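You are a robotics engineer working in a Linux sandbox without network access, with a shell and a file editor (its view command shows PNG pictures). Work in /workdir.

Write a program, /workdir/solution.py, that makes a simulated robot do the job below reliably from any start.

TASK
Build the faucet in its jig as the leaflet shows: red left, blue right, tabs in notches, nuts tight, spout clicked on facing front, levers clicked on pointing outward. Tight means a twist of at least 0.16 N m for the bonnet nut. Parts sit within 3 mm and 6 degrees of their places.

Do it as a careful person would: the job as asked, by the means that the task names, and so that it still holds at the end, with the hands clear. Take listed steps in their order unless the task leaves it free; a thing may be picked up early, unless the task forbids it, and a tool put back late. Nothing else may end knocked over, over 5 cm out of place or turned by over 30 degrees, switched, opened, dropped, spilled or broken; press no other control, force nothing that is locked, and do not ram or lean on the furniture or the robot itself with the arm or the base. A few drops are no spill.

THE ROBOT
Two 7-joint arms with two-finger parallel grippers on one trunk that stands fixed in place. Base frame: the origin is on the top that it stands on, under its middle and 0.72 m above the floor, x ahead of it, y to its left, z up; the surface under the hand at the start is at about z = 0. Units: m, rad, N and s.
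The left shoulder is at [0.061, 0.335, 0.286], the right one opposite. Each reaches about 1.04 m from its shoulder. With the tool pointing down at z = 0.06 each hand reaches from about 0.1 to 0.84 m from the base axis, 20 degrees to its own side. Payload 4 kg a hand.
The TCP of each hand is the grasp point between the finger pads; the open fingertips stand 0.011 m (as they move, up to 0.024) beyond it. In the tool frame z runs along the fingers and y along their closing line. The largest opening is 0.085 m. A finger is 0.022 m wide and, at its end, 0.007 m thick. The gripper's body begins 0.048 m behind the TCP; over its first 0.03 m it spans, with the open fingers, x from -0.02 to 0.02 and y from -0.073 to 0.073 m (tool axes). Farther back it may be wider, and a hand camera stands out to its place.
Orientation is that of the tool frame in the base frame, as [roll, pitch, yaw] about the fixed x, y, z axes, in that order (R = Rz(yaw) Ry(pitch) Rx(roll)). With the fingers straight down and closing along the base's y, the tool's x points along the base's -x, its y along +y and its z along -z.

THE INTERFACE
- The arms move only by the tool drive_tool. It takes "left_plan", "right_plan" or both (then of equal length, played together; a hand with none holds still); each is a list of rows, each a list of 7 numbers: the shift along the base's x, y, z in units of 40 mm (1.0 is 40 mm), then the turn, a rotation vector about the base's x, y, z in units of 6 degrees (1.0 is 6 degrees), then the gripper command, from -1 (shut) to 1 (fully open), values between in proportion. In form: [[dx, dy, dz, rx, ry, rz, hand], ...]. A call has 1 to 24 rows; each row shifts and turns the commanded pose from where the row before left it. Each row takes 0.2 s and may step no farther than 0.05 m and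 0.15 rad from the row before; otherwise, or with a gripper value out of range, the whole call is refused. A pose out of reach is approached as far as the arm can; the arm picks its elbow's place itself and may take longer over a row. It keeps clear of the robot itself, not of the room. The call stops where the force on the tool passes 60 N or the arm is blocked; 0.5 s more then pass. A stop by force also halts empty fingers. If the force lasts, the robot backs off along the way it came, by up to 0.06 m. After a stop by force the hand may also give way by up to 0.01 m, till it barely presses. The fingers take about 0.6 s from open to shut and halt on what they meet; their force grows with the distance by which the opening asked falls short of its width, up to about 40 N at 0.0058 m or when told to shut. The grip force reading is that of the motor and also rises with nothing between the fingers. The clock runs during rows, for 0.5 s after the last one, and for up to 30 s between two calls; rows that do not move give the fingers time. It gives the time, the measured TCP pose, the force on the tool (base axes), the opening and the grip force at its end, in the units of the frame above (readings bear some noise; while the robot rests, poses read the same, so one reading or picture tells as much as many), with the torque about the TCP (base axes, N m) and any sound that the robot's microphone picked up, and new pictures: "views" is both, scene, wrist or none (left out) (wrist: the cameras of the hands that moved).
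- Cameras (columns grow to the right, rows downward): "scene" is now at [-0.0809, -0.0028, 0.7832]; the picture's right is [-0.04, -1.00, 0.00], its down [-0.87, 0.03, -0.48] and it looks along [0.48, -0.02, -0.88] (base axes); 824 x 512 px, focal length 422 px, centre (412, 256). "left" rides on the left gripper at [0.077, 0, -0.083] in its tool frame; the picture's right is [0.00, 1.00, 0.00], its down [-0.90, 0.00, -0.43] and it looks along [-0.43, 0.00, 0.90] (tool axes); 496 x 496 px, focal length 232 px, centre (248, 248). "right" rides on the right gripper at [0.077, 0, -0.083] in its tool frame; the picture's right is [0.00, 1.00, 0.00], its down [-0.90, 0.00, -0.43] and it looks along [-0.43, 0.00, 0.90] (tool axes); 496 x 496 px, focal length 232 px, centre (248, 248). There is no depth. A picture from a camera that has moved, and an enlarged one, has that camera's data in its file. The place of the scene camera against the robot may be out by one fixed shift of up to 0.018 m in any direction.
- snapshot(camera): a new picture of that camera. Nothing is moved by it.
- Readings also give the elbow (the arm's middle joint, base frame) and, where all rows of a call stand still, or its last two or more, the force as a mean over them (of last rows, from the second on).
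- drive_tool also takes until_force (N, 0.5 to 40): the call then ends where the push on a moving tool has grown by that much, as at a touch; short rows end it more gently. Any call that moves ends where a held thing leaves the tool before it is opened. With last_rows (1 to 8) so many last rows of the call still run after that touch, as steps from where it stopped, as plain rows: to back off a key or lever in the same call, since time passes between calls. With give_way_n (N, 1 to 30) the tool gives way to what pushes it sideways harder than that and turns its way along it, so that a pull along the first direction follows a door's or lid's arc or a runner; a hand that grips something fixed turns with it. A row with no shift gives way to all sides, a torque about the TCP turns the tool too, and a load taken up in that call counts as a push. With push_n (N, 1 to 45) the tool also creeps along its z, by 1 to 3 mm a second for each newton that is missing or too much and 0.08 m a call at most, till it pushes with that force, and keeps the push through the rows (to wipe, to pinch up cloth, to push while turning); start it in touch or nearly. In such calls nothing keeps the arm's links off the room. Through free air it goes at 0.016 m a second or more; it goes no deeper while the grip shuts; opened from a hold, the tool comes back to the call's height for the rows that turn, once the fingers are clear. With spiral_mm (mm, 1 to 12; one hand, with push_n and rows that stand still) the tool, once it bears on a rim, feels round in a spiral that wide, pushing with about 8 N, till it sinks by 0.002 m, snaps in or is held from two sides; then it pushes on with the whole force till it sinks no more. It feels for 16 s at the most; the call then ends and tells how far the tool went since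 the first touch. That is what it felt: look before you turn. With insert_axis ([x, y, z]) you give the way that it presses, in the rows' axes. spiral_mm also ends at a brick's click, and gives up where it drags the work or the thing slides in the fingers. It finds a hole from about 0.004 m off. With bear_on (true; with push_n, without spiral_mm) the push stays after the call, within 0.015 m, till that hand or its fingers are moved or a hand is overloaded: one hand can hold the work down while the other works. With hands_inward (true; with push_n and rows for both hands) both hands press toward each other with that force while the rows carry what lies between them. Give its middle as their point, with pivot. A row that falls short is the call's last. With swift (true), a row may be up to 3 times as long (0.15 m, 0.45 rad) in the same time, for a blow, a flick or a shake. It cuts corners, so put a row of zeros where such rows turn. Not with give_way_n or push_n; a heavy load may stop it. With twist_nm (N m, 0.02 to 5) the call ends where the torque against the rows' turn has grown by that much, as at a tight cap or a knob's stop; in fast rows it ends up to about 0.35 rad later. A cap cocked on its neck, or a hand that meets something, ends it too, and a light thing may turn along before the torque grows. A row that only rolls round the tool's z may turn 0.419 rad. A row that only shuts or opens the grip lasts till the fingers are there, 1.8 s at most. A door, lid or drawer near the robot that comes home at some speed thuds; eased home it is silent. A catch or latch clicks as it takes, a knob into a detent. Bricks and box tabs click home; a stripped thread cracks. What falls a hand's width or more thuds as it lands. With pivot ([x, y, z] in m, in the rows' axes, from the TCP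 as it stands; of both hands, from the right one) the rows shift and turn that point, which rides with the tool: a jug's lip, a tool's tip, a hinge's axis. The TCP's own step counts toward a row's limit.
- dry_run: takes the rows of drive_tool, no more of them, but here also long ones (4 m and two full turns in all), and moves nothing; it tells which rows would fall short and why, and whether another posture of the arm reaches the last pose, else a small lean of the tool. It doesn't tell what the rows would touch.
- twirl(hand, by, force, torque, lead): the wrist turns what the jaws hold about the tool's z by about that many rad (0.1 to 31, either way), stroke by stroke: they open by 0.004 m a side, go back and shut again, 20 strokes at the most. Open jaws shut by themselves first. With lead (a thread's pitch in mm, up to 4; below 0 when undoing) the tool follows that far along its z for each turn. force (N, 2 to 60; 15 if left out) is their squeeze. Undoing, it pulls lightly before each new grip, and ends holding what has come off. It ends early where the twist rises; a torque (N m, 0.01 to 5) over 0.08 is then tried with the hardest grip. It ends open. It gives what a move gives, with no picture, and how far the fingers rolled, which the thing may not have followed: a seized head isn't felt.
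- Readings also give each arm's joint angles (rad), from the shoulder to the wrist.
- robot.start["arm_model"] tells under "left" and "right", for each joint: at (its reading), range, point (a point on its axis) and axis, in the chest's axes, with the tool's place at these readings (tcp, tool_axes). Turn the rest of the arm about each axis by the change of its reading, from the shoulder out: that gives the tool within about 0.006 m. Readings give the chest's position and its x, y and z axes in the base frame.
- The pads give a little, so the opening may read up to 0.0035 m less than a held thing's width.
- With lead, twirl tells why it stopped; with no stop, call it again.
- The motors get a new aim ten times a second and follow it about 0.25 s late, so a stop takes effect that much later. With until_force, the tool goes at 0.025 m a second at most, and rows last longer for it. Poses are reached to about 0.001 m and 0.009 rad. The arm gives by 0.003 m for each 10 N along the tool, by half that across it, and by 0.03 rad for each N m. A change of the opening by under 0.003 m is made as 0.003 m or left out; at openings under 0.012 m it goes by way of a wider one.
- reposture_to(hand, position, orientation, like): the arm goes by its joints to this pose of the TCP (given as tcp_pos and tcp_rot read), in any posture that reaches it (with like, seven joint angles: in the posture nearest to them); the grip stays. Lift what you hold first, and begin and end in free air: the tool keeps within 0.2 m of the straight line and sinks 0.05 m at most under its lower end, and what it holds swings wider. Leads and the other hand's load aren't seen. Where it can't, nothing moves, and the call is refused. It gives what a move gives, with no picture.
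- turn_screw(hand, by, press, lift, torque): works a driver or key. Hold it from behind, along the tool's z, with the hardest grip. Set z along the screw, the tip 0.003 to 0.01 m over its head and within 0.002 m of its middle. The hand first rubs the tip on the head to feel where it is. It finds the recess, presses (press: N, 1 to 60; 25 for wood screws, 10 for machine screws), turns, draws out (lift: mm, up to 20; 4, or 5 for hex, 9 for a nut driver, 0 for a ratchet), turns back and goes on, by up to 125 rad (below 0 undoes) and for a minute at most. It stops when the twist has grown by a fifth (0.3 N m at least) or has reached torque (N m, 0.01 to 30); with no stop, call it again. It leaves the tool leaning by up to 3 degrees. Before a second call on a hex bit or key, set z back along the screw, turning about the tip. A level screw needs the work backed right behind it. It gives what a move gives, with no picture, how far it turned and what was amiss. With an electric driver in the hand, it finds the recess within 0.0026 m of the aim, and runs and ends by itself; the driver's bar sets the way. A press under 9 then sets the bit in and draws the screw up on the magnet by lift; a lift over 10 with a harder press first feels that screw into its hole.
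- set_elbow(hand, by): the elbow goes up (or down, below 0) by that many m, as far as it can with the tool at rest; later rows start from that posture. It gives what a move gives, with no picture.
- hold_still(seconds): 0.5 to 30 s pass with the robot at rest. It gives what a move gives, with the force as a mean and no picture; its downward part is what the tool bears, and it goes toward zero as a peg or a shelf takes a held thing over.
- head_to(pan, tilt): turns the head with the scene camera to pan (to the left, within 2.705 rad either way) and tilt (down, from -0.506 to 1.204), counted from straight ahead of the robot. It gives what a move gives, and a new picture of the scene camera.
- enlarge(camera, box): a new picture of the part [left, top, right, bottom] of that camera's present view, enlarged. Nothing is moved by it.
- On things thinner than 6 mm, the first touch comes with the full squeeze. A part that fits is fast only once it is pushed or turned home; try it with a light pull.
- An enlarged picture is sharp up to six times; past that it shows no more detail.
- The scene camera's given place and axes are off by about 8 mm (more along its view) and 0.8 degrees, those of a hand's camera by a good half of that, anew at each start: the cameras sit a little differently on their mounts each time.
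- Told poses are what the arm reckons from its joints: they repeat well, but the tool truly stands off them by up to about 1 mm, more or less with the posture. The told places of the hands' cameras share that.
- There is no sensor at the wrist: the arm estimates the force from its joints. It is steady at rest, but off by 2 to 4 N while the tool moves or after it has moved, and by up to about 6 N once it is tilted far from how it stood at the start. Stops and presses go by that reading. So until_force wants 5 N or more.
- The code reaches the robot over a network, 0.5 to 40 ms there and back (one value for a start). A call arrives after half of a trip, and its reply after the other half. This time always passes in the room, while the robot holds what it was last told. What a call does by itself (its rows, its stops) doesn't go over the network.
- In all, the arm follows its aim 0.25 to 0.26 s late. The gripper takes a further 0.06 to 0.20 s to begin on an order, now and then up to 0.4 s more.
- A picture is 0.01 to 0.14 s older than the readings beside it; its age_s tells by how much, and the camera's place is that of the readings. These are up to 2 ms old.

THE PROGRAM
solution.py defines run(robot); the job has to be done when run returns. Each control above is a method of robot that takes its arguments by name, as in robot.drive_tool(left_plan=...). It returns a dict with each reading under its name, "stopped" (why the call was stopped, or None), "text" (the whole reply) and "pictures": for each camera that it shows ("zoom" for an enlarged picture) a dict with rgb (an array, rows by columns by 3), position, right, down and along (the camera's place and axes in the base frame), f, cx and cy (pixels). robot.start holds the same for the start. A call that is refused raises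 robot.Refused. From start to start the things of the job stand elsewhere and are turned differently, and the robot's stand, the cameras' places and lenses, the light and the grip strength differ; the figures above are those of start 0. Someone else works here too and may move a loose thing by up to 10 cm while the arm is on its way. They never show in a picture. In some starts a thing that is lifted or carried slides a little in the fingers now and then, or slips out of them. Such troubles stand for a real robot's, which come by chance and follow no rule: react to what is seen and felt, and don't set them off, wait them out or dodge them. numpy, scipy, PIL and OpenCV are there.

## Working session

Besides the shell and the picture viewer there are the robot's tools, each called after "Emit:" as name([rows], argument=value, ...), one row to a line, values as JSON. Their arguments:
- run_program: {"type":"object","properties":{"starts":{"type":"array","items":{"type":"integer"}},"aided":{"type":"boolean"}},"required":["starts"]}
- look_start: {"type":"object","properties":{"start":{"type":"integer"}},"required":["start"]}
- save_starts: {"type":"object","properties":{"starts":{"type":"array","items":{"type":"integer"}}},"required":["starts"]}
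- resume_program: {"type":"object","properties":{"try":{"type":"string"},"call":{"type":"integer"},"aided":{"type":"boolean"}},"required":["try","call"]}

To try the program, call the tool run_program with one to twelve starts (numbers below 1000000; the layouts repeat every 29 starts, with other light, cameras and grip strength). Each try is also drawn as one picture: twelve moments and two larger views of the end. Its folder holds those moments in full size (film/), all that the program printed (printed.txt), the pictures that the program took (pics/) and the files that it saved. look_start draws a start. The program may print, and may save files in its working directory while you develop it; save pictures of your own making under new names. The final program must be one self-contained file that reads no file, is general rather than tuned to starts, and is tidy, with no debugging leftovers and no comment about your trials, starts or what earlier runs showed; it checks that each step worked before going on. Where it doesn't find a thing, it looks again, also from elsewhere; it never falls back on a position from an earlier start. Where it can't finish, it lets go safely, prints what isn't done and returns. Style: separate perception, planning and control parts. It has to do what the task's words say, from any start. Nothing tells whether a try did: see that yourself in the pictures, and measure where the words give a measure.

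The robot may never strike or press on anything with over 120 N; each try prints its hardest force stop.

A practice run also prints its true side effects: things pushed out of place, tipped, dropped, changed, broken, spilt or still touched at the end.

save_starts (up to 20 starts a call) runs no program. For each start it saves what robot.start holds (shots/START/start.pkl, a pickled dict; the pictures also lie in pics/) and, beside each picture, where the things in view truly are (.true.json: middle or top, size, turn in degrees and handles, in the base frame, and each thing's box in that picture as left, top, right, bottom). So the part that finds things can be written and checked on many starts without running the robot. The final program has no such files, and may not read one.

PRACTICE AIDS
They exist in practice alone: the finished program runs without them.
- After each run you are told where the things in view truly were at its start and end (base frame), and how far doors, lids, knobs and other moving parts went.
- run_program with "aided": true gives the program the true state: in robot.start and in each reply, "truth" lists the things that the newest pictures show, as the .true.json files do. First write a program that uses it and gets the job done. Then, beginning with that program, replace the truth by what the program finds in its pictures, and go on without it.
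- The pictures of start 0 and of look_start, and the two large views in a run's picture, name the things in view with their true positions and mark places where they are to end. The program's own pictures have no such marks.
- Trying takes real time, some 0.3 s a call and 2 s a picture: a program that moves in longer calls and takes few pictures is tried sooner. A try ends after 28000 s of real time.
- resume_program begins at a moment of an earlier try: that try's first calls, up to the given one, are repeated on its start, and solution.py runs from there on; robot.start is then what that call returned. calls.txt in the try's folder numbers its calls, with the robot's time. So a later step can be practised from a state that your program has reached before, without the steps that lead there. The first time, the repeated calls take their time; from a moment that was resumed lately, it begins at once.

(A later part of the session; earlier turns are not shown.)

```bash
cd /workdir && sed -n 1,300p src/c_perception.py
```

```text
# ======================================================================================
# Perception: the shapes are searched for in pictures, then fitted to the edges there.
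# ======================================================================================

LEAST_QUALITY = 0.25     # a fit that scores less is not taken for the part


class Lens:
    """What is learnt about a camera: how it sits on its mount, and its colour cast."""

    def __init__(self):
        self.offset = np.eye(4)
        self.gains = np.ones(3, np.float32)


class View:
    """A picture with its camera's data. `hand` is the gripper that may hide things in it."""

    def __init__(self, picture, lens, hand=None):
        self.rgb, self.lens, self.hand = picture['rgb'], lens, hand
        self.told = shift(*np.multiply(picture['position'], 1000))
        self.told[:3, :3] = np.transpose([picture['right'], picture['down'], picture['along']])
        self.focal = picture['f']
        self.centre = np.array([picture['cx'], picture['cy']]) - 0.5

    @property
    def pose(self):
        return self.told @ self.lens.offset

    @property
    def eye(self):
        return self.pose[:3, 3]

    def project(self, points):
        local = apply(inverse(self.pose), points)
        return self.focal * local[..., :2] / np.maximum(local[..., 2:], 1) + self.centre

    def covers(self, points, margin=2):
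        pixels = self.project(points)
        return ((pixels > margin) & (pixels < np.array(self.rgb.shape[1::-1]) - 1 - margin)).all(-1)

    def on_level(self, pixels, height):
        """Where the rays through these pixels reach that height."""
        flat = (np.asarray(pixels) - self.centre) / self.focal
        rays = flat @ self.pose[:3, :2].T + self.pose[:3, 2]
        return self.eye + rays * (height - self.eye[2]) / np.minimum(rays[..., 2:], -1e-3)

    def pixel_size(self, point):
        return apply(inverse(self.pose), point)[2] / self.focal

    def reduced(self, factor):
        """This view with coarser pixels."""
        if factor <= 1:
            return self
        view = View.__new__(View)
        view.lens, view.hand, view.told = self.lens, self.hand, self.told
        view.rgb = cv2.resize(self.rgb, None, fx=1 / factor, fy=1 / factor, interpolation=cv2.INTER_AREA)
        view.focal, view.centre = self.focal / factor, (self.centre + 0.5) / factor - 0.5
        return view

    def gradients(self):
        """Products xx, xy and yy of the relative colour gradient."""
        image = cv2.GaussianBlur(np.log(self.rgb.astype(np.float32) + 25), (0, 0), 0.8)
        gx, gy = (cv2.Scharr(image, -1, *order, scale=1 / 32) for order in ((1, 0), (0, 1)))
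        return np.dstack([(gx * gx).mean(2), (gx * gy).mean(2), (gy * gy).mean(2)])

    def materials(self):
        """For each material, how well each pixel fits it."""
        image = cv2.GaussianBlur(self.rgb.astype(np.float32), (0, 0), 0.6) * self.lens.gains + 6
        red, green, blue = np.moveaxis(image, 2, 0)
        warmth = (red - blue) / (red + blue)
        level = cv2.resize(image.max(2), (16, 16), interpolation=cv2.INTER_AREA)
        level = image.max(2) / np.percentile(level, 25)
        maps = np.zeros((9,) + red.shape, np.float32)
        maps[RED] = ramp(red / green, 1.7, 2.1) * ramp(green / blue, 1.9, 1.6)
        maps[BLUE] = ramp(warmth, -0.1, -0.22)
        maps[BRASS] = ramp(green / blue, 1.6, 2.05) * ramp(red / green, 2.6, 2.0)
        maps[WHITE] = ramp(level, 1.15, 1.6) * ramp(image.min(2), 135, 180) * ramp(warmth, 0.15, 0.1)
        maps[DARK] = ramp(level, 0.8, 0.5)
        maps[STEEL] = np.maximum(ramp(warmth, 0.03, 0.08), maps[WHITE]) * ramp(warmth, 0.26, 0.20)
        maps[MAT] = ramp(np.abs(warmth), 0.16, 0.08) * ramp(image.max(2), 200, 160)
        maps[WOOD] = ramp(warmth, 0.1, 0.2)
        return maps


def sample(image, pixels):
    pixels = np.asarray(pixels, np.float32)
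    if not pixels.size:
        return np.zeros(pixels.shape[:-1] + image.shape[2:], image.dtype)
    return cv2.remap(image, pixels[..., 0], pixels[..., 1], cv2.INTER_LINEAR)


def edge_strength(gradients, nx, ny):
    """The gradient across an edge with this normal, less that along it."""
    xx, xy, yy = np.moveaxis(gradients, -1, 0)
    across = xx * nx * nx + 2 * xy * nx * ny + yy * ny * ny
    return np.sqrt(np.maximum(across - 2 * (xx + yy - across), 0))


def saturate(strength, half):
    return strength ** 2 / (strength ** 2 + half ** 2)


def pick_evenly(weights, count):
    """Indices drawn evenly by weight, and the weight that each stands for."""
    total = np.cumsum(weights)
    if not len(total) or total[-1] <= 0:
        return np.zeros(0, int), np.zeros(0)
    drawn = np.searchsorted(total, (np.arange(count) + (np.arange(count) * 0.618) % 1) * total[-1] / count)
    index, times = np.unique(drawn, return_counts=True)
    return index, times * total[-1] / count


def in_sight(points, view, blockers):
    seen = view.covers(points)
    for thing in [*blockers, *([view.hand] if view.hand else [])]:
        seen[seen] = ~thing.hides(points[seen], view.eye)
    return seen


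class Outline:
    """The edges of a thing that a view should show: points of its frame, normals and weights."""

    def __init__(self, thing, view, blockers=(), count=300):
        edges = thing.shape.edges
        eye = apply(inverse(thing.pose), view.eye)
        rays = unit(edges[:, :3] - eye)
        first, second = dot(edges[:, 6:9], rays) < 0, dot(edges[:, 10:13], rays) < 0
        rim = first != second
        keep = rim | (first & thing.shape.creases)
        edges, rays, rim = edges[keep], rays[keep], rim[keep]
        normals = np.cross(edges[:, 3:6], rays)
        lengths = np.linalg.norm(normals, axis=1)
        smooth = ~thing.shape.creases[keep]
        normals[smooth] = edges[smooth, 6:9] + edges[smooth, 10:13]
        facing = np.maximum(dot(edges[:, 6:9], unit(UP @ thing.pose[:3, :3] - rays)),
                            dot(edges[:, 10:13], unit(UP @ thing.pose[:3, :3] - rays)))
        steel = (edges[:, 9] == STEEL) & (edges[:, 13] == STEEL)
        clarity = np.where(steel & (facing < 0.7), 0.4, 1.0)
        clarity[~rim & (dot(edges[:, 6:9], edges[:, 10:13]) > 0.6) & (edges[:, 9] == edges[:, 13])] *= 0.5
        index, weights = pick_evenly(lengths * clarity, count)
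        points = apply(thing.pose, edges[index, :3])
        seen = ~thing.hides(points, view.eye)
        self.whole = weights[seen].sum()
        seen[seen] = in_sight(points[seen], view, blockers)
        index = index[seen]
        self.points, self.weights, self.normals = edges[index, :3], weights[seen], unit(normals[index])

    def in_picture(self, pose, view):
        """Pixels of the points, and the edges' normals there."""
        pixels = view.project(apply(pose, self.points))
        rays = unit(self.points - apply(inverse(pose), view.eye))
        along = view.project(apply(pose, self.points + 0.1 * np.cross(self.normals, rays))) - pixels
        return pixels, unit(along[:, ::-1] * [1, -1])


def edge_offsets(view, pixels, normals, reach):
    """For each point: how far along its normal a picture edge lies, and how sure that is."""
    steps = np.arange(-np.ceil(2.5 * reach) - 1, np.ceil(2.5 * reach) + 2)
    profile = edge_strength(sample(view.gradients, pixels[:, None] + steps[:, None] * normals[:, None]),
                            normals[:, :1], normals[:, 1:])
    before, peak, after = profile[:, :-2], profile[:, 1:-1], profile[:, 2:]
    offsets = steps[1:-1] + 0.5 * (after - before) / np.maximum(2 * peak - before - after, 1e-6)
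    votes = ((peak > before) & (peak >= after)) * saturate(peak, 0.025)
    votes = votes * np.exp(-0.5 * np.minimum(np.abs(offsets) / reach, 10) ** 2)
    total = votes.sum(1)
    return (votes * offsets).sum(1) / (total + 1e-9), total / (total + 0.15), votes.max(1)


def fit(thing, views, spread, blockers=(), start=2.0, axes=np.eye(4), lens=None):
    """Move a thing till its outline lies on the edges in the views; tell what share was met.

    spread gives the prior's widths for three shifts and three turns along the given axes, and
    start how far off the outline may be. With a lens, its offset on the mount is fitted too.
    The size is left a little free, so that a blurred edge is not taken for a change of depth.
    """
    pivot = placed(axes, thing.middle)
    local, first_offset = inverse(pivot) @ thing.pose, lens.offset if lens else None
    widths = np.r_[spread, 0.15, [5, 5, 5, 0.7, 0.7, 0.7] if lens else []]
    change = np.zeros(len(widths))

    def put(values):
        size = np.diag([1 + values[6] / thing.shape.radius] * 3 + [1])
        thing.pose = pivot @ shift(*values[:3]) @ turn(*values[3:6]) @ size @ local
        if lens:
            lens.offset = first_offset @ shift(*values[7:10]) @ turn(*values[10:])

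    for reach in np.geomspace(start, 0.3, 4):
        drawn = [(view, Outline(thing, view, blockers)) for view in views]
        outlines = [(view, outline) for view, outline in drawn if len(outline.points) > 5]
        for _ in range(4 if outlines else 0):
            seen = [outline.in_picture(thing.pose, view) for view, outline in outlines]
            offsets, weights, slopes = [], [], []
            for (view, outline), (pixels, normals) in zip(outlines, seen):
                width = max(reach / view.pixel_size(thing.middle), 1.0)
                offset, sure, _ = edge_offsets(view, pixels, normals, width)
                offsets.append(offset)
                weights.append(sure * outline.weights / 4 / width ** 2)
            for probe in np.eye(len(widths)) * 0.05:
                put(change + probe)
                slopes.append(np.concatenate([
                    dot(view.project(apply(thing.pose, outline.points)) - pixels, normals) / 0.05
                    for (view, outline), (pixels, normals) in zip(outlines, seen)]))
            offsets, weights, slopes = np.concatenate(offsets), np.concatenate(weights), np.array(slopes)
            change = change + np.linalg.solve(slopes * weights @ slopes.T + np.diag(widths ** -2.0),
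                                              slopes @ (weights * offsets) - change / widths ** 2)
            put(change)
    share = support(thing, drawn, 0 if lens else 0.4)
    change[6] = 0
    put(change)
    return share


def support(thing, outlines, least_shown=0.4):
    """The share of a thing's outline that lies on picture edges; less, if little of it is in sight."""
    met, total = 0.0, 1e-6
    for view, outline in outlines:
        width = max(0.4 / view.pixel_size(thing.middle), 1.0)
        met += outline.weights @ edge_offsets(view, *outline.in_picture(thing.pose, view), width)[2]
        total += outline.weights.sum()
    return met / max(total, least_shown * sum(outline.whole for _, outline in outlines))


class Skin:
    """The faces of a thing that a view should show, with their materials."""

    def __init__(self, thing, view, blockers=(), count=40):
        faces = thing.shape.faces
        rays = unit(faces[:, :3] - apply(inverse(thing.pose), view.eye))
        areas, normals = -dot(faces[:, 3:6], rays), unit(faces[:, 3:6])
        mirrored = (rays - 2 * dot(rays, normals)[:, None] * normals) @ thing.pose[2, :3]
        areas = np.maximum(areas, 0) * ((faces[:, 6] != STEEL) | (mirrored > 0.3))
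        drawn = [pick_evenly(areas * (faces[:, 6] == material), count) for material in range(PLAIN + 1, WOOD + 1)]
        index, weights = (np.concatenate(column) for column in zip(*drawn))
        seen = in_sight(apply(thing.pose, faces[index, :3]), view, [thing, *blockers])
        self.points, self.weights = faces[index[seen], :3], weights[seen]
        self.materials = faces[index[seen], 6].astype(int)


class Evidence:
    """A view at a coarser scale, as maps of materials and of edges in eight directions."""
    PAD = 60

    def __init__(self, view, point, pixel):
        self.view = view.reduced(pixel / view.pixel_size(point))
        edges = [saturate(edge_strength(self.view.gradients, np.cos(a), np.sin(a)), 0.035)
                 for a in np.radians(around(8, 180), dtype=np.float32)]
        edges = [cv2.GaussianBlur(edge, (0, 0), 0.9) for edge in edges]
        self.maps = np.pad(np.r_[self.view.materials(), edges], ((0, 0), (self.PAD,) * 2, (self.PAD,) * 2))

    def read(self, channels, pixels, moves):
        """Map values at the pixels (rows) for each move of all of them (columns)."""
        _, height, width = self.maps.shape
        moves = np.round(np.clip(moves, -self.PAD, self.PAD)).astype(int) @ [1, width]
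        cells = np.round(pixels + self.PAD).astype(int) @ [1, width] + channels * height * width
        return self.maps.take(cells[:, None] + moves, mode='clip')


def likeness(thing, evidence, moves, blockers=()):
    """How well edges and materials match for each move of a thing, each from 0 to 1."""
    edge_sum, edge_weight = np.zeros(len(moves)), 1e-6
    skin_sum, skin_weight = np.zeros((WOOD + 1, len(moves))), np.zeros(WOOD + 1)
    for item in evidence:
        view = item.view
        steps = view.project(thing.middle + moves) - view.project(thing.middle)
        outline, skin = Outline(thing, view, blockers, 110), Skin(thing, view, blockers, 30)
        pixels, normals = outline.in_picture(thing.pose, view)
        channels = WOOD + 1 + np.round(heading(normals) / 22.5).astype(int) % 8
        edge_sum += outline.weights.astype(np.float32) @ item.read(channels, pixels, steps)
        edge_weight += outline.weights.sum()
        shares = (skin.materials == np.arange(WOOD + 1)[:, None]) * skin.weights
        skin_sum += shares.astype(np.float32) @ item.read(
            skin.materials, view.project(apply(thing.pose, skin.points)), steps)
        skin_weight += shares.sum(1)
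    say = np.minimum(skin_weight / (40 * len(evidence)), 1)
    say[[DARK, STEEL]] *= 0.5
    matches = 0.1 + 0.9 * skin_sum / (skin_weight[:, None] + 1e-6)
    return edge_sum / edge_weight, np.exp((say @ np.log(matches) + 0.1 * np.log(0.5)) / (say.sum() + 0.1))


def search(shape, poses, evidence, moves, by_colour=True, blockers=()):
    """Try each pose with each move; give the poses' best places as things, best first."""
    found = []
    for pose in poses:
        edges, skin = likeness(Thing(shape, pose), evidence, moves, blockers)
        scores = edges * skin ** by_colour
        found.append((scores.max(), Thing(shape, shift(*moves[scores.argmax()]) @ pose)))
    return [thing for _, thing in sorted(found, key=lambda item: -item[0])]


def grid(radius, step, heights=(0,)):
    """Moves that fill a disc, at each of some heights."""
    line = np.arange(-(radius // step), radius // step + 1) * step
    moves = np.array(list(itertools.product(line, line, heights)), float)
    return moves[np.hypot(moves[:, 0], moves[:, 1]) <= radius]
```

```bash
cd /workdir && sed -n 300,520p src/c_perception.py
```

```text
def overlap(first, second, depth=1.8):
    """Whether two things would stand in each other by more than that depth."""
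    apart = np.linalg.norm(first.middle - second.middle)
    if apart > first.shape.radius + second.shape.radius:
        return False
    if apart + abs(first.shape.radius - second.shape.radius) < 4:
        return True
    return sum(np.sum(a.distance(b.points, 0.0) < -depth) for a, b in ((first, second), (second, first))) > 14


def quality(thing, views, blockers=()):
    """How well a thing shows in the views just where it is said to be, from 0 to 1."""
    evidence = [Evidence(view, thing.middle, 0.5) for view in views]
    skin = likeness(thing, evidence, np.zeros((1, 3)), blockers)[1][0]
    return skin * support(thing, [(view, Outline(thing, view, blockers)) for view in views])


def could_lie(world, thing, others, leeway):
    """Whether a thing would rest on something and stand in nothing, give or take."""
    if world.is_on_post(thing.pose):
        return True
    others, points = [other for other in others if other is not world.leaflet], thing.points
    gap = min(np.min(points[:, 2] - world.floor(points)), *(other.distance(points).min() for other in others))
    return gap < 3 * leeway and not any(overlap(thing, other, leeway) for other in others)


def locate(world, kind, views, poses, radius, heights, others):
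    """The best fit of a kind of part near the poses and among the other things, as (quality, part)."""
    if not views:
        return 0.0, None
    pixel = max(0.6, kind.shape.radius / 50)
    heights, depth = (heights, 3) if len(views) > 1 else ([0], 0.5)
    evidence = [Evidence(view, apply(poses[0], kind.shape.middle), pixel) for view in views]
    found = search(kind.shape, poses, evidence, grid(radius, max(1.5 * pixel, radius / 12), heights),
                   blockers=others if radius < 5 else ())
    best = 0.0, None
    for thing in itertools.islice((t for t in found[:10] if could_lie(world, t, others, 3.5)), 3):
        part = Part(kind, thing.pose)
        share = fit(part, views, [3, 3, depth, 6, 6, 10], others, start=2.5 * pixel)
        if lean(part.pose) < 10:
            upright = Part(kind, placed(levelled(part.pose), 0))
            upright.pose[:3, 3] = part.middle - upright.middle
            upright_share = fit(upright, views, [2, 2, depth, 0.05, 0.05, 5], others, start=1.0)
            if upright_share > 0.93 * share:
                part, share = upright, upright_share
        share *= likeness(part, evidence, np.zeros((1, 3)), others)[1][0]
        if share > best[0] and could_lie(world, part, others, 2):
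            best = share, part
    return best


def find_board(world, views, radius, yaws, pixel):
    """Search for the board with its jig round its present pose; tell how well it matches."""
    kit = joined(world.board, world.fixtures, world.body)
    evidence = [Evidence(view, kit.middle, pixel) for view in views]
    kit = search(kit.shape, [kit.pose @ turn(z=yaw) for yaw in yaws], evidence, grid(radius, 1.5 * pixel))[0]
    fit(kit, views, [10, 10, 0.01, 0.01, 0.01, 3], start=2 * pixel)
    world.put_board(kit.pose)
    return likeness(kit, evidence, np.zeros((1, 3)))[1][0]


def balance_colours(world, views):
    """Set the lens's gains so that the mat is grey."""
    spots = apply(world.board.pose, grid(340, 15) + [0, 0, MAT_TOP])
    spots = spots[world.floor(spots) > 0]
    colours = np.concatenate([sample(view.rgb, view.project(spots)[None])[0][view.covers(spots)] for view in views]) + 1.0
    views[0].lens.gains = (1 / np.median(colours / colours.mean(1, keepdims=True), axis=0)).astype(np.float32)


def calibrate(world, close_views, wide_views):
    """Fit the camera's offset on its mount together with the body, then the board; tell how well."""
    lens, body = close_views[0].lens, world.body
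    rows, moves = [], []
    for view in close_views:
        found = search(body.shape, [body.pose], [Evidence(view, body.middle, 0.8)], grid(24, 1.2))[0]
        ray = body.middle - view.eye
        rows.append(np.c_[np.eye(2), -np.c_[np.eye(2), -ray[:2] / ray[2]] @ view.pose[:3, :3]])
        moves.append((found.middle - body.middle)[:2])
    rows, moves = np.concatenate(rows), np.concatenate(moves)
    errors = np.linalg.solve(rows.T @ rows + 0.02 * np.eye(5), rows.T @ moves)
    body.pose, lens.offset = shift(*errors[:2]) @ body.pose, lens.offset @ shift(*errors[2:])
    for start in (3, 1):
        share = fit(body, close_views + wide_views, [3, 3, 0.3, 0.05, 0.05, 2], start=start, lens=lens)
    world.put_board(levelled(placed(body.pose, body.pose[:3, 3] * [1, 1, 0])) @ inverse(JIG), with_body=False)
    board = joined(world.board, world.fixtures)
    fit(board, wide_views, [2, 2, 0.01, 0.01, 0.01, 1.5], [body], start=4)
    world.put_board(board.pose, with_body=False)
    return share


def unexplained(view, world, found, on_fixtures):
    """A mask of the pixels that show none of the known things, nor the board's rim.

    With on_fixtures, only the outline of the jig and the holders is left out.
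    """
    mask = np.ones(view.rgb.shape[:2], np.uint8)
    for thing in [*world.things(but=world.fixtures if on_fixtures else None), *found, view.hand]:
        for (solid, _), cloud in zip(thing.shape.pieces, thing.shape.clouds):
            cloud = apply(thing.pose, cloud).reshape(solid.grid.shape)
            for piece in [cloud[:, k:k + 5] for k in range(0, cloud.shape[1] - 1, 4)] if solid.half else [cloud]:
                piece = piece[(piece - view.eye) @ view.pose[:3, 2] > 45]
                if len(piece) > 2:
                    cv2.fillConvexPoly(mask, cv2.convexHull(view.project(piece).astype(np.int32)), 0)
    for thing in (world.board, world.fixtures):
        edges = thing.shape.edges[thing.shape.creases]
        ends = apply(thing.pose, edges[:, None, :3] + edges[:, None, 3:6] * [[-0.5], [0.5]])
        cv2.polylines(mask, view.project(ends[view.covers(ends).any(1)]).astype(np.int32), False, 0, 2)
    return cv2.erode(mask, np.ones((5, 5), np.uint8))


def leads(colour, views, masks, count, level=28):
    """The places at which the views show most of a colour that no known thing accounts for.

    Steel mirrors what is round it, so for steel any edge counts.
    """
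    corners = np.concatenate([view.on_level(np.array([[0, 0], [0, 1], [1, 0], [1, 1]]) * view.rgb.shape[1::-1], level)
                              for view in views])
    low, high = np.clip([corners.min(0), corners.max(0)], [-200, -550, 0], [950, 550, 0])
    cells = np.dstack([*np.meshgrid(np.arange(low[0], high[0], 1.5), np.arange(low[1], high[1], 1.5))])
    cells = np.dstack([cells, np.full(cells.shape[:2], level)])
    total, seen = np.zeros(cells.shape[:2], np.float32), np.full(cells.shape[:2], 0.3, np.float32)
    for view, mask in zip(views, masks):
        if colour == STEEL:
            signs = ramp(np.sqrt(view.gradients[..., 0] + view.gradients[..., 2]), 0.03, 0.09)
        else:
            signs = view.materials()[colour]
        total += sample(signs * mask, view.project(cells))
        seen += view.covers(cells)
    strength = cv2.GaussianBlur(total / seen, (0, 0), 7 if colour == STEEL else 4)
    places = []
    while len(places) < count and strength.max() > 0.03:
        place = cells.reshape(-1, 3)[strength.argmax()]
        strength[np.linalg.norm(cells - place, axis=2) < 26] = 0
        places.append(place)
    return places


def best_pair(views, point):
    """Of the views that show a point, the two that show it best and from different sides."""
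    def badness(view):
        return np.linalg.norm(view.eye - point) / 300 + (not view.covers(point, 35)) + 2 * view.hand.hides(point[None], view.eye)[0]
    views = sorted([view for view in views if view.covers(point)], key=badness)
    return views[:1] + sorted(views[1:], key=lambda view: badness(view) + max(
        0, 1 - angle_between(view.eye - point, views[0].eye - point) / 20))[:1]


def still_there(world, views, part):
    """Whether wide views show a part where it was last seen, as far as they can tell."""
    pair = best_pair(views, part.middle)
    share, _ = locate(world, part.kind, pair, [part.pose], 2, [0], world.things(but=part))
    return not pair or share > 0.8 * LEAST_QUALITY


def spot_parts(world, views, wanted, fallen=False):
    """Find the wanted kinds of part in wide views; give those found.

    The board's holders are looked at first. With `fallen`, the parts may lie in any attitude,
    with their colour hidden, and on the jig too.
    """
    wanted, found = list(wanted), []

    def accept(candidates):
        for share, part in sorted(candidates, key=lambda item: -item[0]):
            if share > LEAST_QUALITY and part.kind in wanted and not any(
                    overlap(part, other) for other in found + [p for p in world.phantoms if p.kind is part.kind]):
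                found.append(part)
                wanted.remove(part.kind)

    def in_holder(kind, holder):
        pose = world.board.pose @ holder
        pair = best_pair(views, apply(pose, kind.shape.middle))
        share, part = locate(world, kind, pair, [pose], 2, [0], world.things())
        return (share, part) if part and np.linalg.norm(part.pose[:3, 3] - pose[:3, 3]) < 4 else (0, None)

    def at_lead(kind, place):
        poses = [world.resting(kind.shape, attitude, place) for attitude in kind.rests + kind.tumbles * fallen]
        on_jig = fallen and world.fixtures.distance(place[None])[0] < 15
        return locate(world, kind, best_pair(views, place), poses, 6 + 0.6 * kind.shape.radius,
                      np.arange(-12, 65 if on_jig else 13, 4), world.things() + found)

    accept([in_holder(kind, holder) for kind in dict.fromkeys(wanted) for holder in kind.holders])
    for colours in ((RED, BLUE, BRASS, WHITE), (STEEL,), (STEEL,)):
        masks = [unexplained(view, world, found, fallen) for view in views] if wanted else []
        candidates = []
        for colour in colours:
            sought = [kind for kind in wanted if kind.colour == colour or fallen and colour == STEEL]
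            count = len(sought) + 1 + (colour == STEEL) + fallen
            candidates += [at_lead(kind, place) for place in (leads(colour, views, masks, count) if sought else ())
                           for kind in dict.fromkeys(sought)]
        accept(candidates)
    return found


def refit_body(world, views, but=None):
    """Fit the body with what is mounted on it, as it can shift a little in the jig."""
    faucet = joined(world.body, *[part for part in world.mounted if part is not but])
    others = [thing for thing in [*world.loose, but] if thing]
    share = fit(faucet, views, [1, 1, 0.1, 0.02, 0.02, 0.7], others, start=1.5)
    world.put_body(faucet.pose)
    return share


def fit_in_hand(part, view, width):
    """Fit a held part, which may have slid, swung or spun between the pads; tell how well it shows.

    Only edges count, since the hand's shadow changes the colours.
    """
    tool, expected = view.hand.pose, part.pose
    share = fit(part, [view], [0.7, 0.3, 1.2, 1.0, 2.5, 1.5], start=1.2, axes=tool)
    pinch = tool @ shift(z=fingertip(width) - 8)
    poses = [pinch @ turn(y=swing) @ inverse(pinch) @ expected for swing in np.arange(-21, 22, 3.5)]
    poses += [expected @ turn(z=spin) for spin in np.arange(-18, 19, 4)]
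    moves = np.array(list(itertools.product(np.arange(-3, 3.1, 0.75), [0], np.arange(-9, 15, 0.75))))
    evidence = [Evidence(view, part.middle, 0.4)]
    for slid in search(part.shape, poses, evidence, moves @ tool[:3, :3].T, by_colour=False)[:3]:
        slid_share = fit(slid, [view], [1.5, 0.3, 3, 1.0, 4, 3], start=1.0, axes=tool) - 0.05
        if slid_share > share:
            part.pose, share = slid.pose, slid_share
    return share
```

```bash
cd /workdir && sed -n 1,330p src/e_control.py
```

```text
# ======================================================================================
# Control: moving an arm, and carrying the steps out.
# ======================================================================================

ATTEMPTS = 14              # moves spent on one place before it is given up
NUT_TORQUE = 0.35          # N m; comfortably over what the leaflet calls tight


class Setback(Exception):
    """Something did not go as planned; the step is looked at and tried again."""


class Impasse(Exception):
    """The job cannot go on."""


class Arm:
    """One arm with its gripper and camera."""

    def __init__(self, robot, hand, reply):
        self.robot, self.hand = robot, hand
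        self.reach, self.lens = Reach(robot.start, hand), Lens()
        self.reply, self.clicks = robot.start, 0
        self.whole_view = View(robot.start['pictures'][hand], self.lens)
        self.mount = inverse(self.pose) @ self.whole_view.pose
        self.reply = reply
        self.aim, self.command = self.state, 1.0

    @property
    def pose(self):
        pose = shift(*np.multiply(self.reply[self.hand + '_tcp_pos'], 1000))
        pose[:3, :3] = Rotation.from_euler('xyz', self.reply[self.hand + '_tcp_rot']).as_matrix()
        return pose

    @property
    def state(self):
        return self.reach.state(self.pose, np.degrees(self.reply[self.hand + '_joint angles'][6]))

    @property
    def opening(self):
        return self.reply[self.hand + '_opening'] * 1000

    @property
    def force(self):
        return np.array(self.reply[self.hand + '_ft_force'])

    def note(self, reply):
        self.reply = reply
        self.clicks += any(line.startswith('heard') and ('snap' in line or 'click' in line)
                           for line in reply['text'].splitlines())
        return reply['stopped']

    def rows(self, states):
        poses = [to_pose(state) for state in [self.aim, *states]]
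        return [[*map(float, np.r_[(second - first)[:3, 3] / 40, rotation_vector(second @ inverse(first)) / 6]),
                 self.command] for first, second in itertools.pairwise(poses)]

    def drive(self, states, **options):
        """Pass through the states; give the reason if the arm was stopped."""
        for first in range(0, len(states), 24):
            chunk = states[first:first + 24]
            stopped = self.note(self.robot.drive_tool(**{self.hand + '_plan': self.rows(chunk)}, **options))
            self.aim = chunk[-1]
            if stopped or 'push_n' in options or 'out of reach' in self.reply['text']:
                self.aim = to_state(self.pose, self.aim[5] if not stopped else self.state[5])
                return stopped
        return None

    def move(self, pose, step=20.0, **options):
        """Go straight to a nearby pose."""
        return self.drive(between(self.aim, to_state(pose, self.aim[5]), step, 6), **options)

    def follow(self, corners):
        """Go along a route, gently off and on at each corner."""
        for corner in corners:
            states = between(self.aim, corner, 38, 7.5)
            if len(states) > 2:
                states = [(self.aim + states[0]) / 2, *states[:-1], (states[-2] + corner) / 2, corner]
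            stopped = self.drive(states)
            if stopped:
                return stopped
        for _ in range(4):
            if np.linalg.norm(self.pose[:3, 3] - self.aim[:3]) < 2:
                break
            before = self.pose[:3, 3]
            self.drive([self.aim])
            if np.linalg.norm(self.pose[:3, 3] - before) < 0.5:
                self.aim = self.state
        return None

    def park(self):
        """Lift the hand and take it out to its own side."""
        height = max(self.aim[2], 400)
        self.follow([np.r_[self.aim[:2], height, self.aim[3:]],
                     np.array([350, self.reach.side * 400, height, 0, 0, self.aim[5]])])

    def settle(self, pose, point, tolerance):
        """Bring the tool to a pose so that a point of its frame is where it should be."""
        for gain in (1.0, 0.7, 0.6, 0.5):
            miss = apply(pose, point) - apply(self.pose, point)
            twist = rotation_vector(pose @ inverse(self.pose))
            twist *= np.linalg.norm(twist) > 0.7
            if np.linalg.norm(miss * [1, 1, 0.6]) < tolerance and not twist.any():
                break
            pivot = apply(self.pose, point)
            change = shift(*(pivot + gain * miss)) @ turn(*gain * twist) @ shift(*-pivot)
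            stopped = self.move(change @ to_pose(self.aim))
            if stopped:
                return stopped
        return None

    def advance(self, vector, force, step=5.0):
        """Shift the tool till the push on it has grown by a force; give the reason if it was stopped."""
        return self.move(shift(*vector) @ to_pose(self.aim), step, until_force=force)

    def feel_for_hole(self):
        """Push down lightly and go round in a spiral till the held part sinks."""
        return self.drive([self.aim] * 6, push_n=8, insert_axis=[0, 0, -1], spiral_mm=3)

    def bear_down(self, force, depth):
        """Push down ever harder, till the tool has sunk that far, something clicks, or it stays put.

        The arm gives sideways under the load, and each step makes up for that to keep the push straight.
        """
        start, idle, clicks, stalls = self.pose[:3, 3], self.force, self.clicks, 0
        for _ in range(30):
            before, push = self.pose[:3, 3], self.force - idle
            if stalls > 2 or self.clicks > clicks or start[2] - before[2] >= depth:
                break
            sideways = 0.7 * (start - before)[:2] + 0.05 * push[:2]
            if self.move(shift(*sideways, -np.clip(0.35 * (force - push[2]), -2, 4)) @ to_pose(self.aim)):
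                break
            stalls += push[2] > force - 5 and before[2] - self.pose[2, 3] < 0.2
        self.move(self.pose)

    def grip(self, opening):
        self.command = float(np.clip(opening / 42.5 - 1, -1, 1))
        return self.drive([self.aim])

    def can_follow(self, poses):
        """Ask the robot whether the arm gets through these poses."""
        states = [self.aim, *[self.reach.state(pose) for pose in poses]]
        states = [state for pair in itertools.pairwise(states) for state in between(*pair, 250, 60)]
        try:
            return 'fall short' not in self.robot.dry_run(**{self.hand + '_plan': self.rows(states[:24])})['text']
        except self.robot.Refused:
            return True

    def twirl(self, **options):
        stopped = self.note(self.robot.twirl(hand=self.hand, **options))
        self.aim, self.command = self.state, float(np.clip(self.opening / 42.5 - 1, -1, 1))
        return stopped

    def look(self, point, radius):
        """An enlarged picture of the room round a point."""
        whole, local = self.whole_view, apply(inverse(self.pose @ self.mount @ self.lens.offset), point)
        size = np.array(whole.rgb.shape[1::-1])
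        half = int(np.clip(whole.focal * radius / local[2], 25, size.min() / 2 - 1))
        corner = np.clip(whole.centre + whole.focal * local[:2] / local[2] - half, 0, size - 2 * half).astype(int)
        reply = self.robot.enlarge(camera=self.hand, box=[*corner.tolist(), *(corner + 2 * half).tolist()])
        return View(reply['pictures']['zoom'], self.lens, Thing(gripper_shape(round(self.opening)), self.pose))


class Builder:
    """Carries out the leaflet's steps with one arm, while the other stays out of the way."""

    def __init__(self, robot):
        self.robot, self.world = robot, World()
        self.places = leaflet_places(make_kinds())
        self.filled = {}                 # the part on each place that is done
        self.arm = None
        self.held = self.in_hand = None  # the part between the fingers, and its pose in the tool frame
        self.width = 0.0                 # its width there
        self.failed_grips = []           # tool poses in which a part could not be taken

    # ---- moving ----------------------------------------------------------------------

    def check_hold(self, stopped):
        if self.held and ('left the tool' in (stopped or '') or self.arm.opening < self.width - 5):
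            self.world.loose.remove(self.held)
            self.held = None
            raise Setback('the part slipped out of the fingers')

    def check(self, stopped, what):
        self.check_hold(stopped)
        if stopped:
            raise Setback(f'{what}: {stopped}')

    def route_to(self, pose):
        arm = self.arm
        return plan_route(self.world, arm.reach, arm.aim, arm.reach.state(pose), arm.opening,
                          self.held, self.in_hand)

    def travel(self, pose):
        route = self.route_to(pose)
        if route is None:
            raise Setback('there is no free way for the hand')
        self.check(self.arm.follow(route), 'the hand was stopped on its way')
        miss = inverse(pose) @ self.arm.pose
        if np.linalg.norm(miss[:3, 3]) > 15 or np.linalg.norm(rotation_vector(miss)) > 10:
            raise Setback('the arm does not get there')

    def withdraw(self, opening):
        """Let go, and draw the fingers back the way they point."""
        if self.held:
            self.held.pose, self.held = self.arm.pose @ self.in_hand, None
        self.arm.grip(opening)
        self.arm.move(to_pose(self.arm.aim) @ shift(z=-BACK_OFF), 12)

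    # ---- looking ---------------------------------------------------------------------

    def find_kit(self):
        """Find the board with the head's camera, and choose the arm that is in front of the faucet."""
        reply, arms = self.robot.start, []
        for hand in ('left', 'right'):
            arms.append(Arm(self.robot, hand, reply))
            arms[-1].park()
            reply = arms[-1].reply
        for pan, tilt in ((0, 1.05), (0.3, 0.95), (-0.3, 0.95), (0, 1.2)):
            view = View(self.robot.head_to(pan=pan, tilt=tilt)['pictures']['scene'], Lens())
            self.world.put_board(shift(420))
            if find_board(self.world, [view], 200, around(60), 4) > 0.3:
                self.arm = arms[0] if self.world.body.pose[1, 1] < 0 else arms[1]
                return
        raise Impasse('the board is not in sight')

    def views_from(self, stops):
        """Pictures from those of the stops (tool pose, aim, radius) to which there is a way."""
        arm, views = self.arm, []
        for tool, point, radius in stops:
            route = self.route_to(tool)
            if route is not None:
                self.check(arm.follow(route), 'the hand was stopped on its way')
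                if arm.opening < 80:
                    arm.grip(85)
                views.append(arm.look(point, radius))
        if not views:
            raise Setback('there is no way to a viewpoint')
        return views

    def wide_views(self, round_):
        return self.views_from(plan_sweep(self.world, self.arm.reach, self.arm.pose, round_))

    def close_views(self, thing, radius):
        tools = plan_views(self.world, self.arm.reach, self.arm.mount, thing, self.arm.pose, radius)
        return self.views_from([(tool, thing.middle, radius) for tool in tools])

    def learn_kit(self):
        """Measure the board and the body with the hand's camera, and that camera's own errors."""
        world = self.world
        for round_ in range(3):
            wide = self.wide_views(round_)
            balance_colours(world, wide)
            find_board(world, wide, 45, [-3, 0, 3], 1.5)
            close = self.views_from([
                (world.body.pose @ shift(z=height) @ turn(z=twist) @ DOWN, apply(world.body.pose, 85 * UP), 80)
                for twist, height in ((90, 260), (170, 200), (260, 200), (10, 200))])
            if calibrate(world, close, wide) > 0.5:
                world.loose = spot_parts(world, wide, self.missing())
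                return
        raise Impasse('the faucet body could not be measured')

    def missing(self):
        """The kinds of the parts that are still needed and whose whereabouts are not known."""
        wanted = [place.kind for place in self.places if place not in self.filled]
        for part in self.world.loose:
            wanted.remove(part.kind)
        return wanted

    def survey(self, place):
        """Look for the missing parts, from elsewhere too, till they are found or one for a place is."""
        world = self.world
        for round_ in range(6):
            views = self.wide_views(round_)
            world.loose = [part for part in world.loose if still_there(world, views, part)]
            for fallen in (False, True):
                world.loose += spot_parts(world, views, self.missing(), fallen)
            if round_ == 0 and place.kind in self.missing():
                self.look_on(place)
            if not self.missing() or round_ >= 2 and any(part.kind is place.kind for part in world.loose):
                return
            if round_ == 2:
                world.phantoms = []
        raise Impasse(f'no loose {place.kind.name} is to be seen')

    def look_on(self, place):
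        """See whether a missing part has come to lie on its place."""
        part = Part(place.kind, place.poses(self.world)[0])
        if self.examine(part, place, place.entry, 1.4 * LEAST_QUALITY):
            self.world.loose.append(part)

    def inspect(self, part):
        """Measure a loose part from close by; tell whether it is there."""
        kind, world = part.kind, self.world
        views = self.close_views(part, kind.shape.radius + 22)
        best = 1.2 * LEAST_QUALITY, None
        for attitudes_, radius in ((kind.rests, 9), (kind.rests + kind.tumbles, 20)):
            poses = [placed(pose, part.middle - pose[:3, :3] @ kind.shape.middle) for pose in attitudes_]
            seen = locate(world, kind, views, [part.pose, *poses], radius, np.arange(-12, 13, 2.4),
                          world.things(but=part))
            best = seen if seen[0] > best[0] else best
            if best[0] > 0.55:
                break
        if best[1]:
            part.pose = best[1].pose
        return best[1] is not None

    def examine(self, part, place, highest, least=0.8 * LEAST_QUALITY):
        """Measure the body, and a part that is at its place or up to some height over it; tell whether it is."""
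        world, scene = self.world, joined(part, self.world.body)
        views = self.close_views(scene, scene.shape.radius + 4)
        refit_body(world, views, but=part)
        home = place.nearest(world, part.pose)
        spins = (-14, -7, 0, 7, 14) if place.period else around(5, 60) if place.finish == 'screw' else (0,)
        share, seen = max((locate(world, part.kind, views, [shift(z=height) @ home @ turn(z=spin) for spin in spins],
                                  3, np.arange(-1.5, 6.1, 1.5), world.things(but=part))
                           for height in np.arange(0, highest, 7.5)), key=lambda found: found[0])
        if share > least:
            part.pose = seen.pose
        return share > least

    def look_in_hand(self):
        """Measure how the held part sits between the fingers."""
        arm, part = self.arm, self.held
        part.pose = arm.pose @ self.in_hand
        view = arm.look(apply(part.pose, part.shape.middle * [0.3, 0, 1]), min(part.shape.radius, 48) + 16)
        if fit_in_hand(part, view, self.width) > LEAST_QUALITY:
            self.in_hand = inverse(arm.pose) @ part.pose
```

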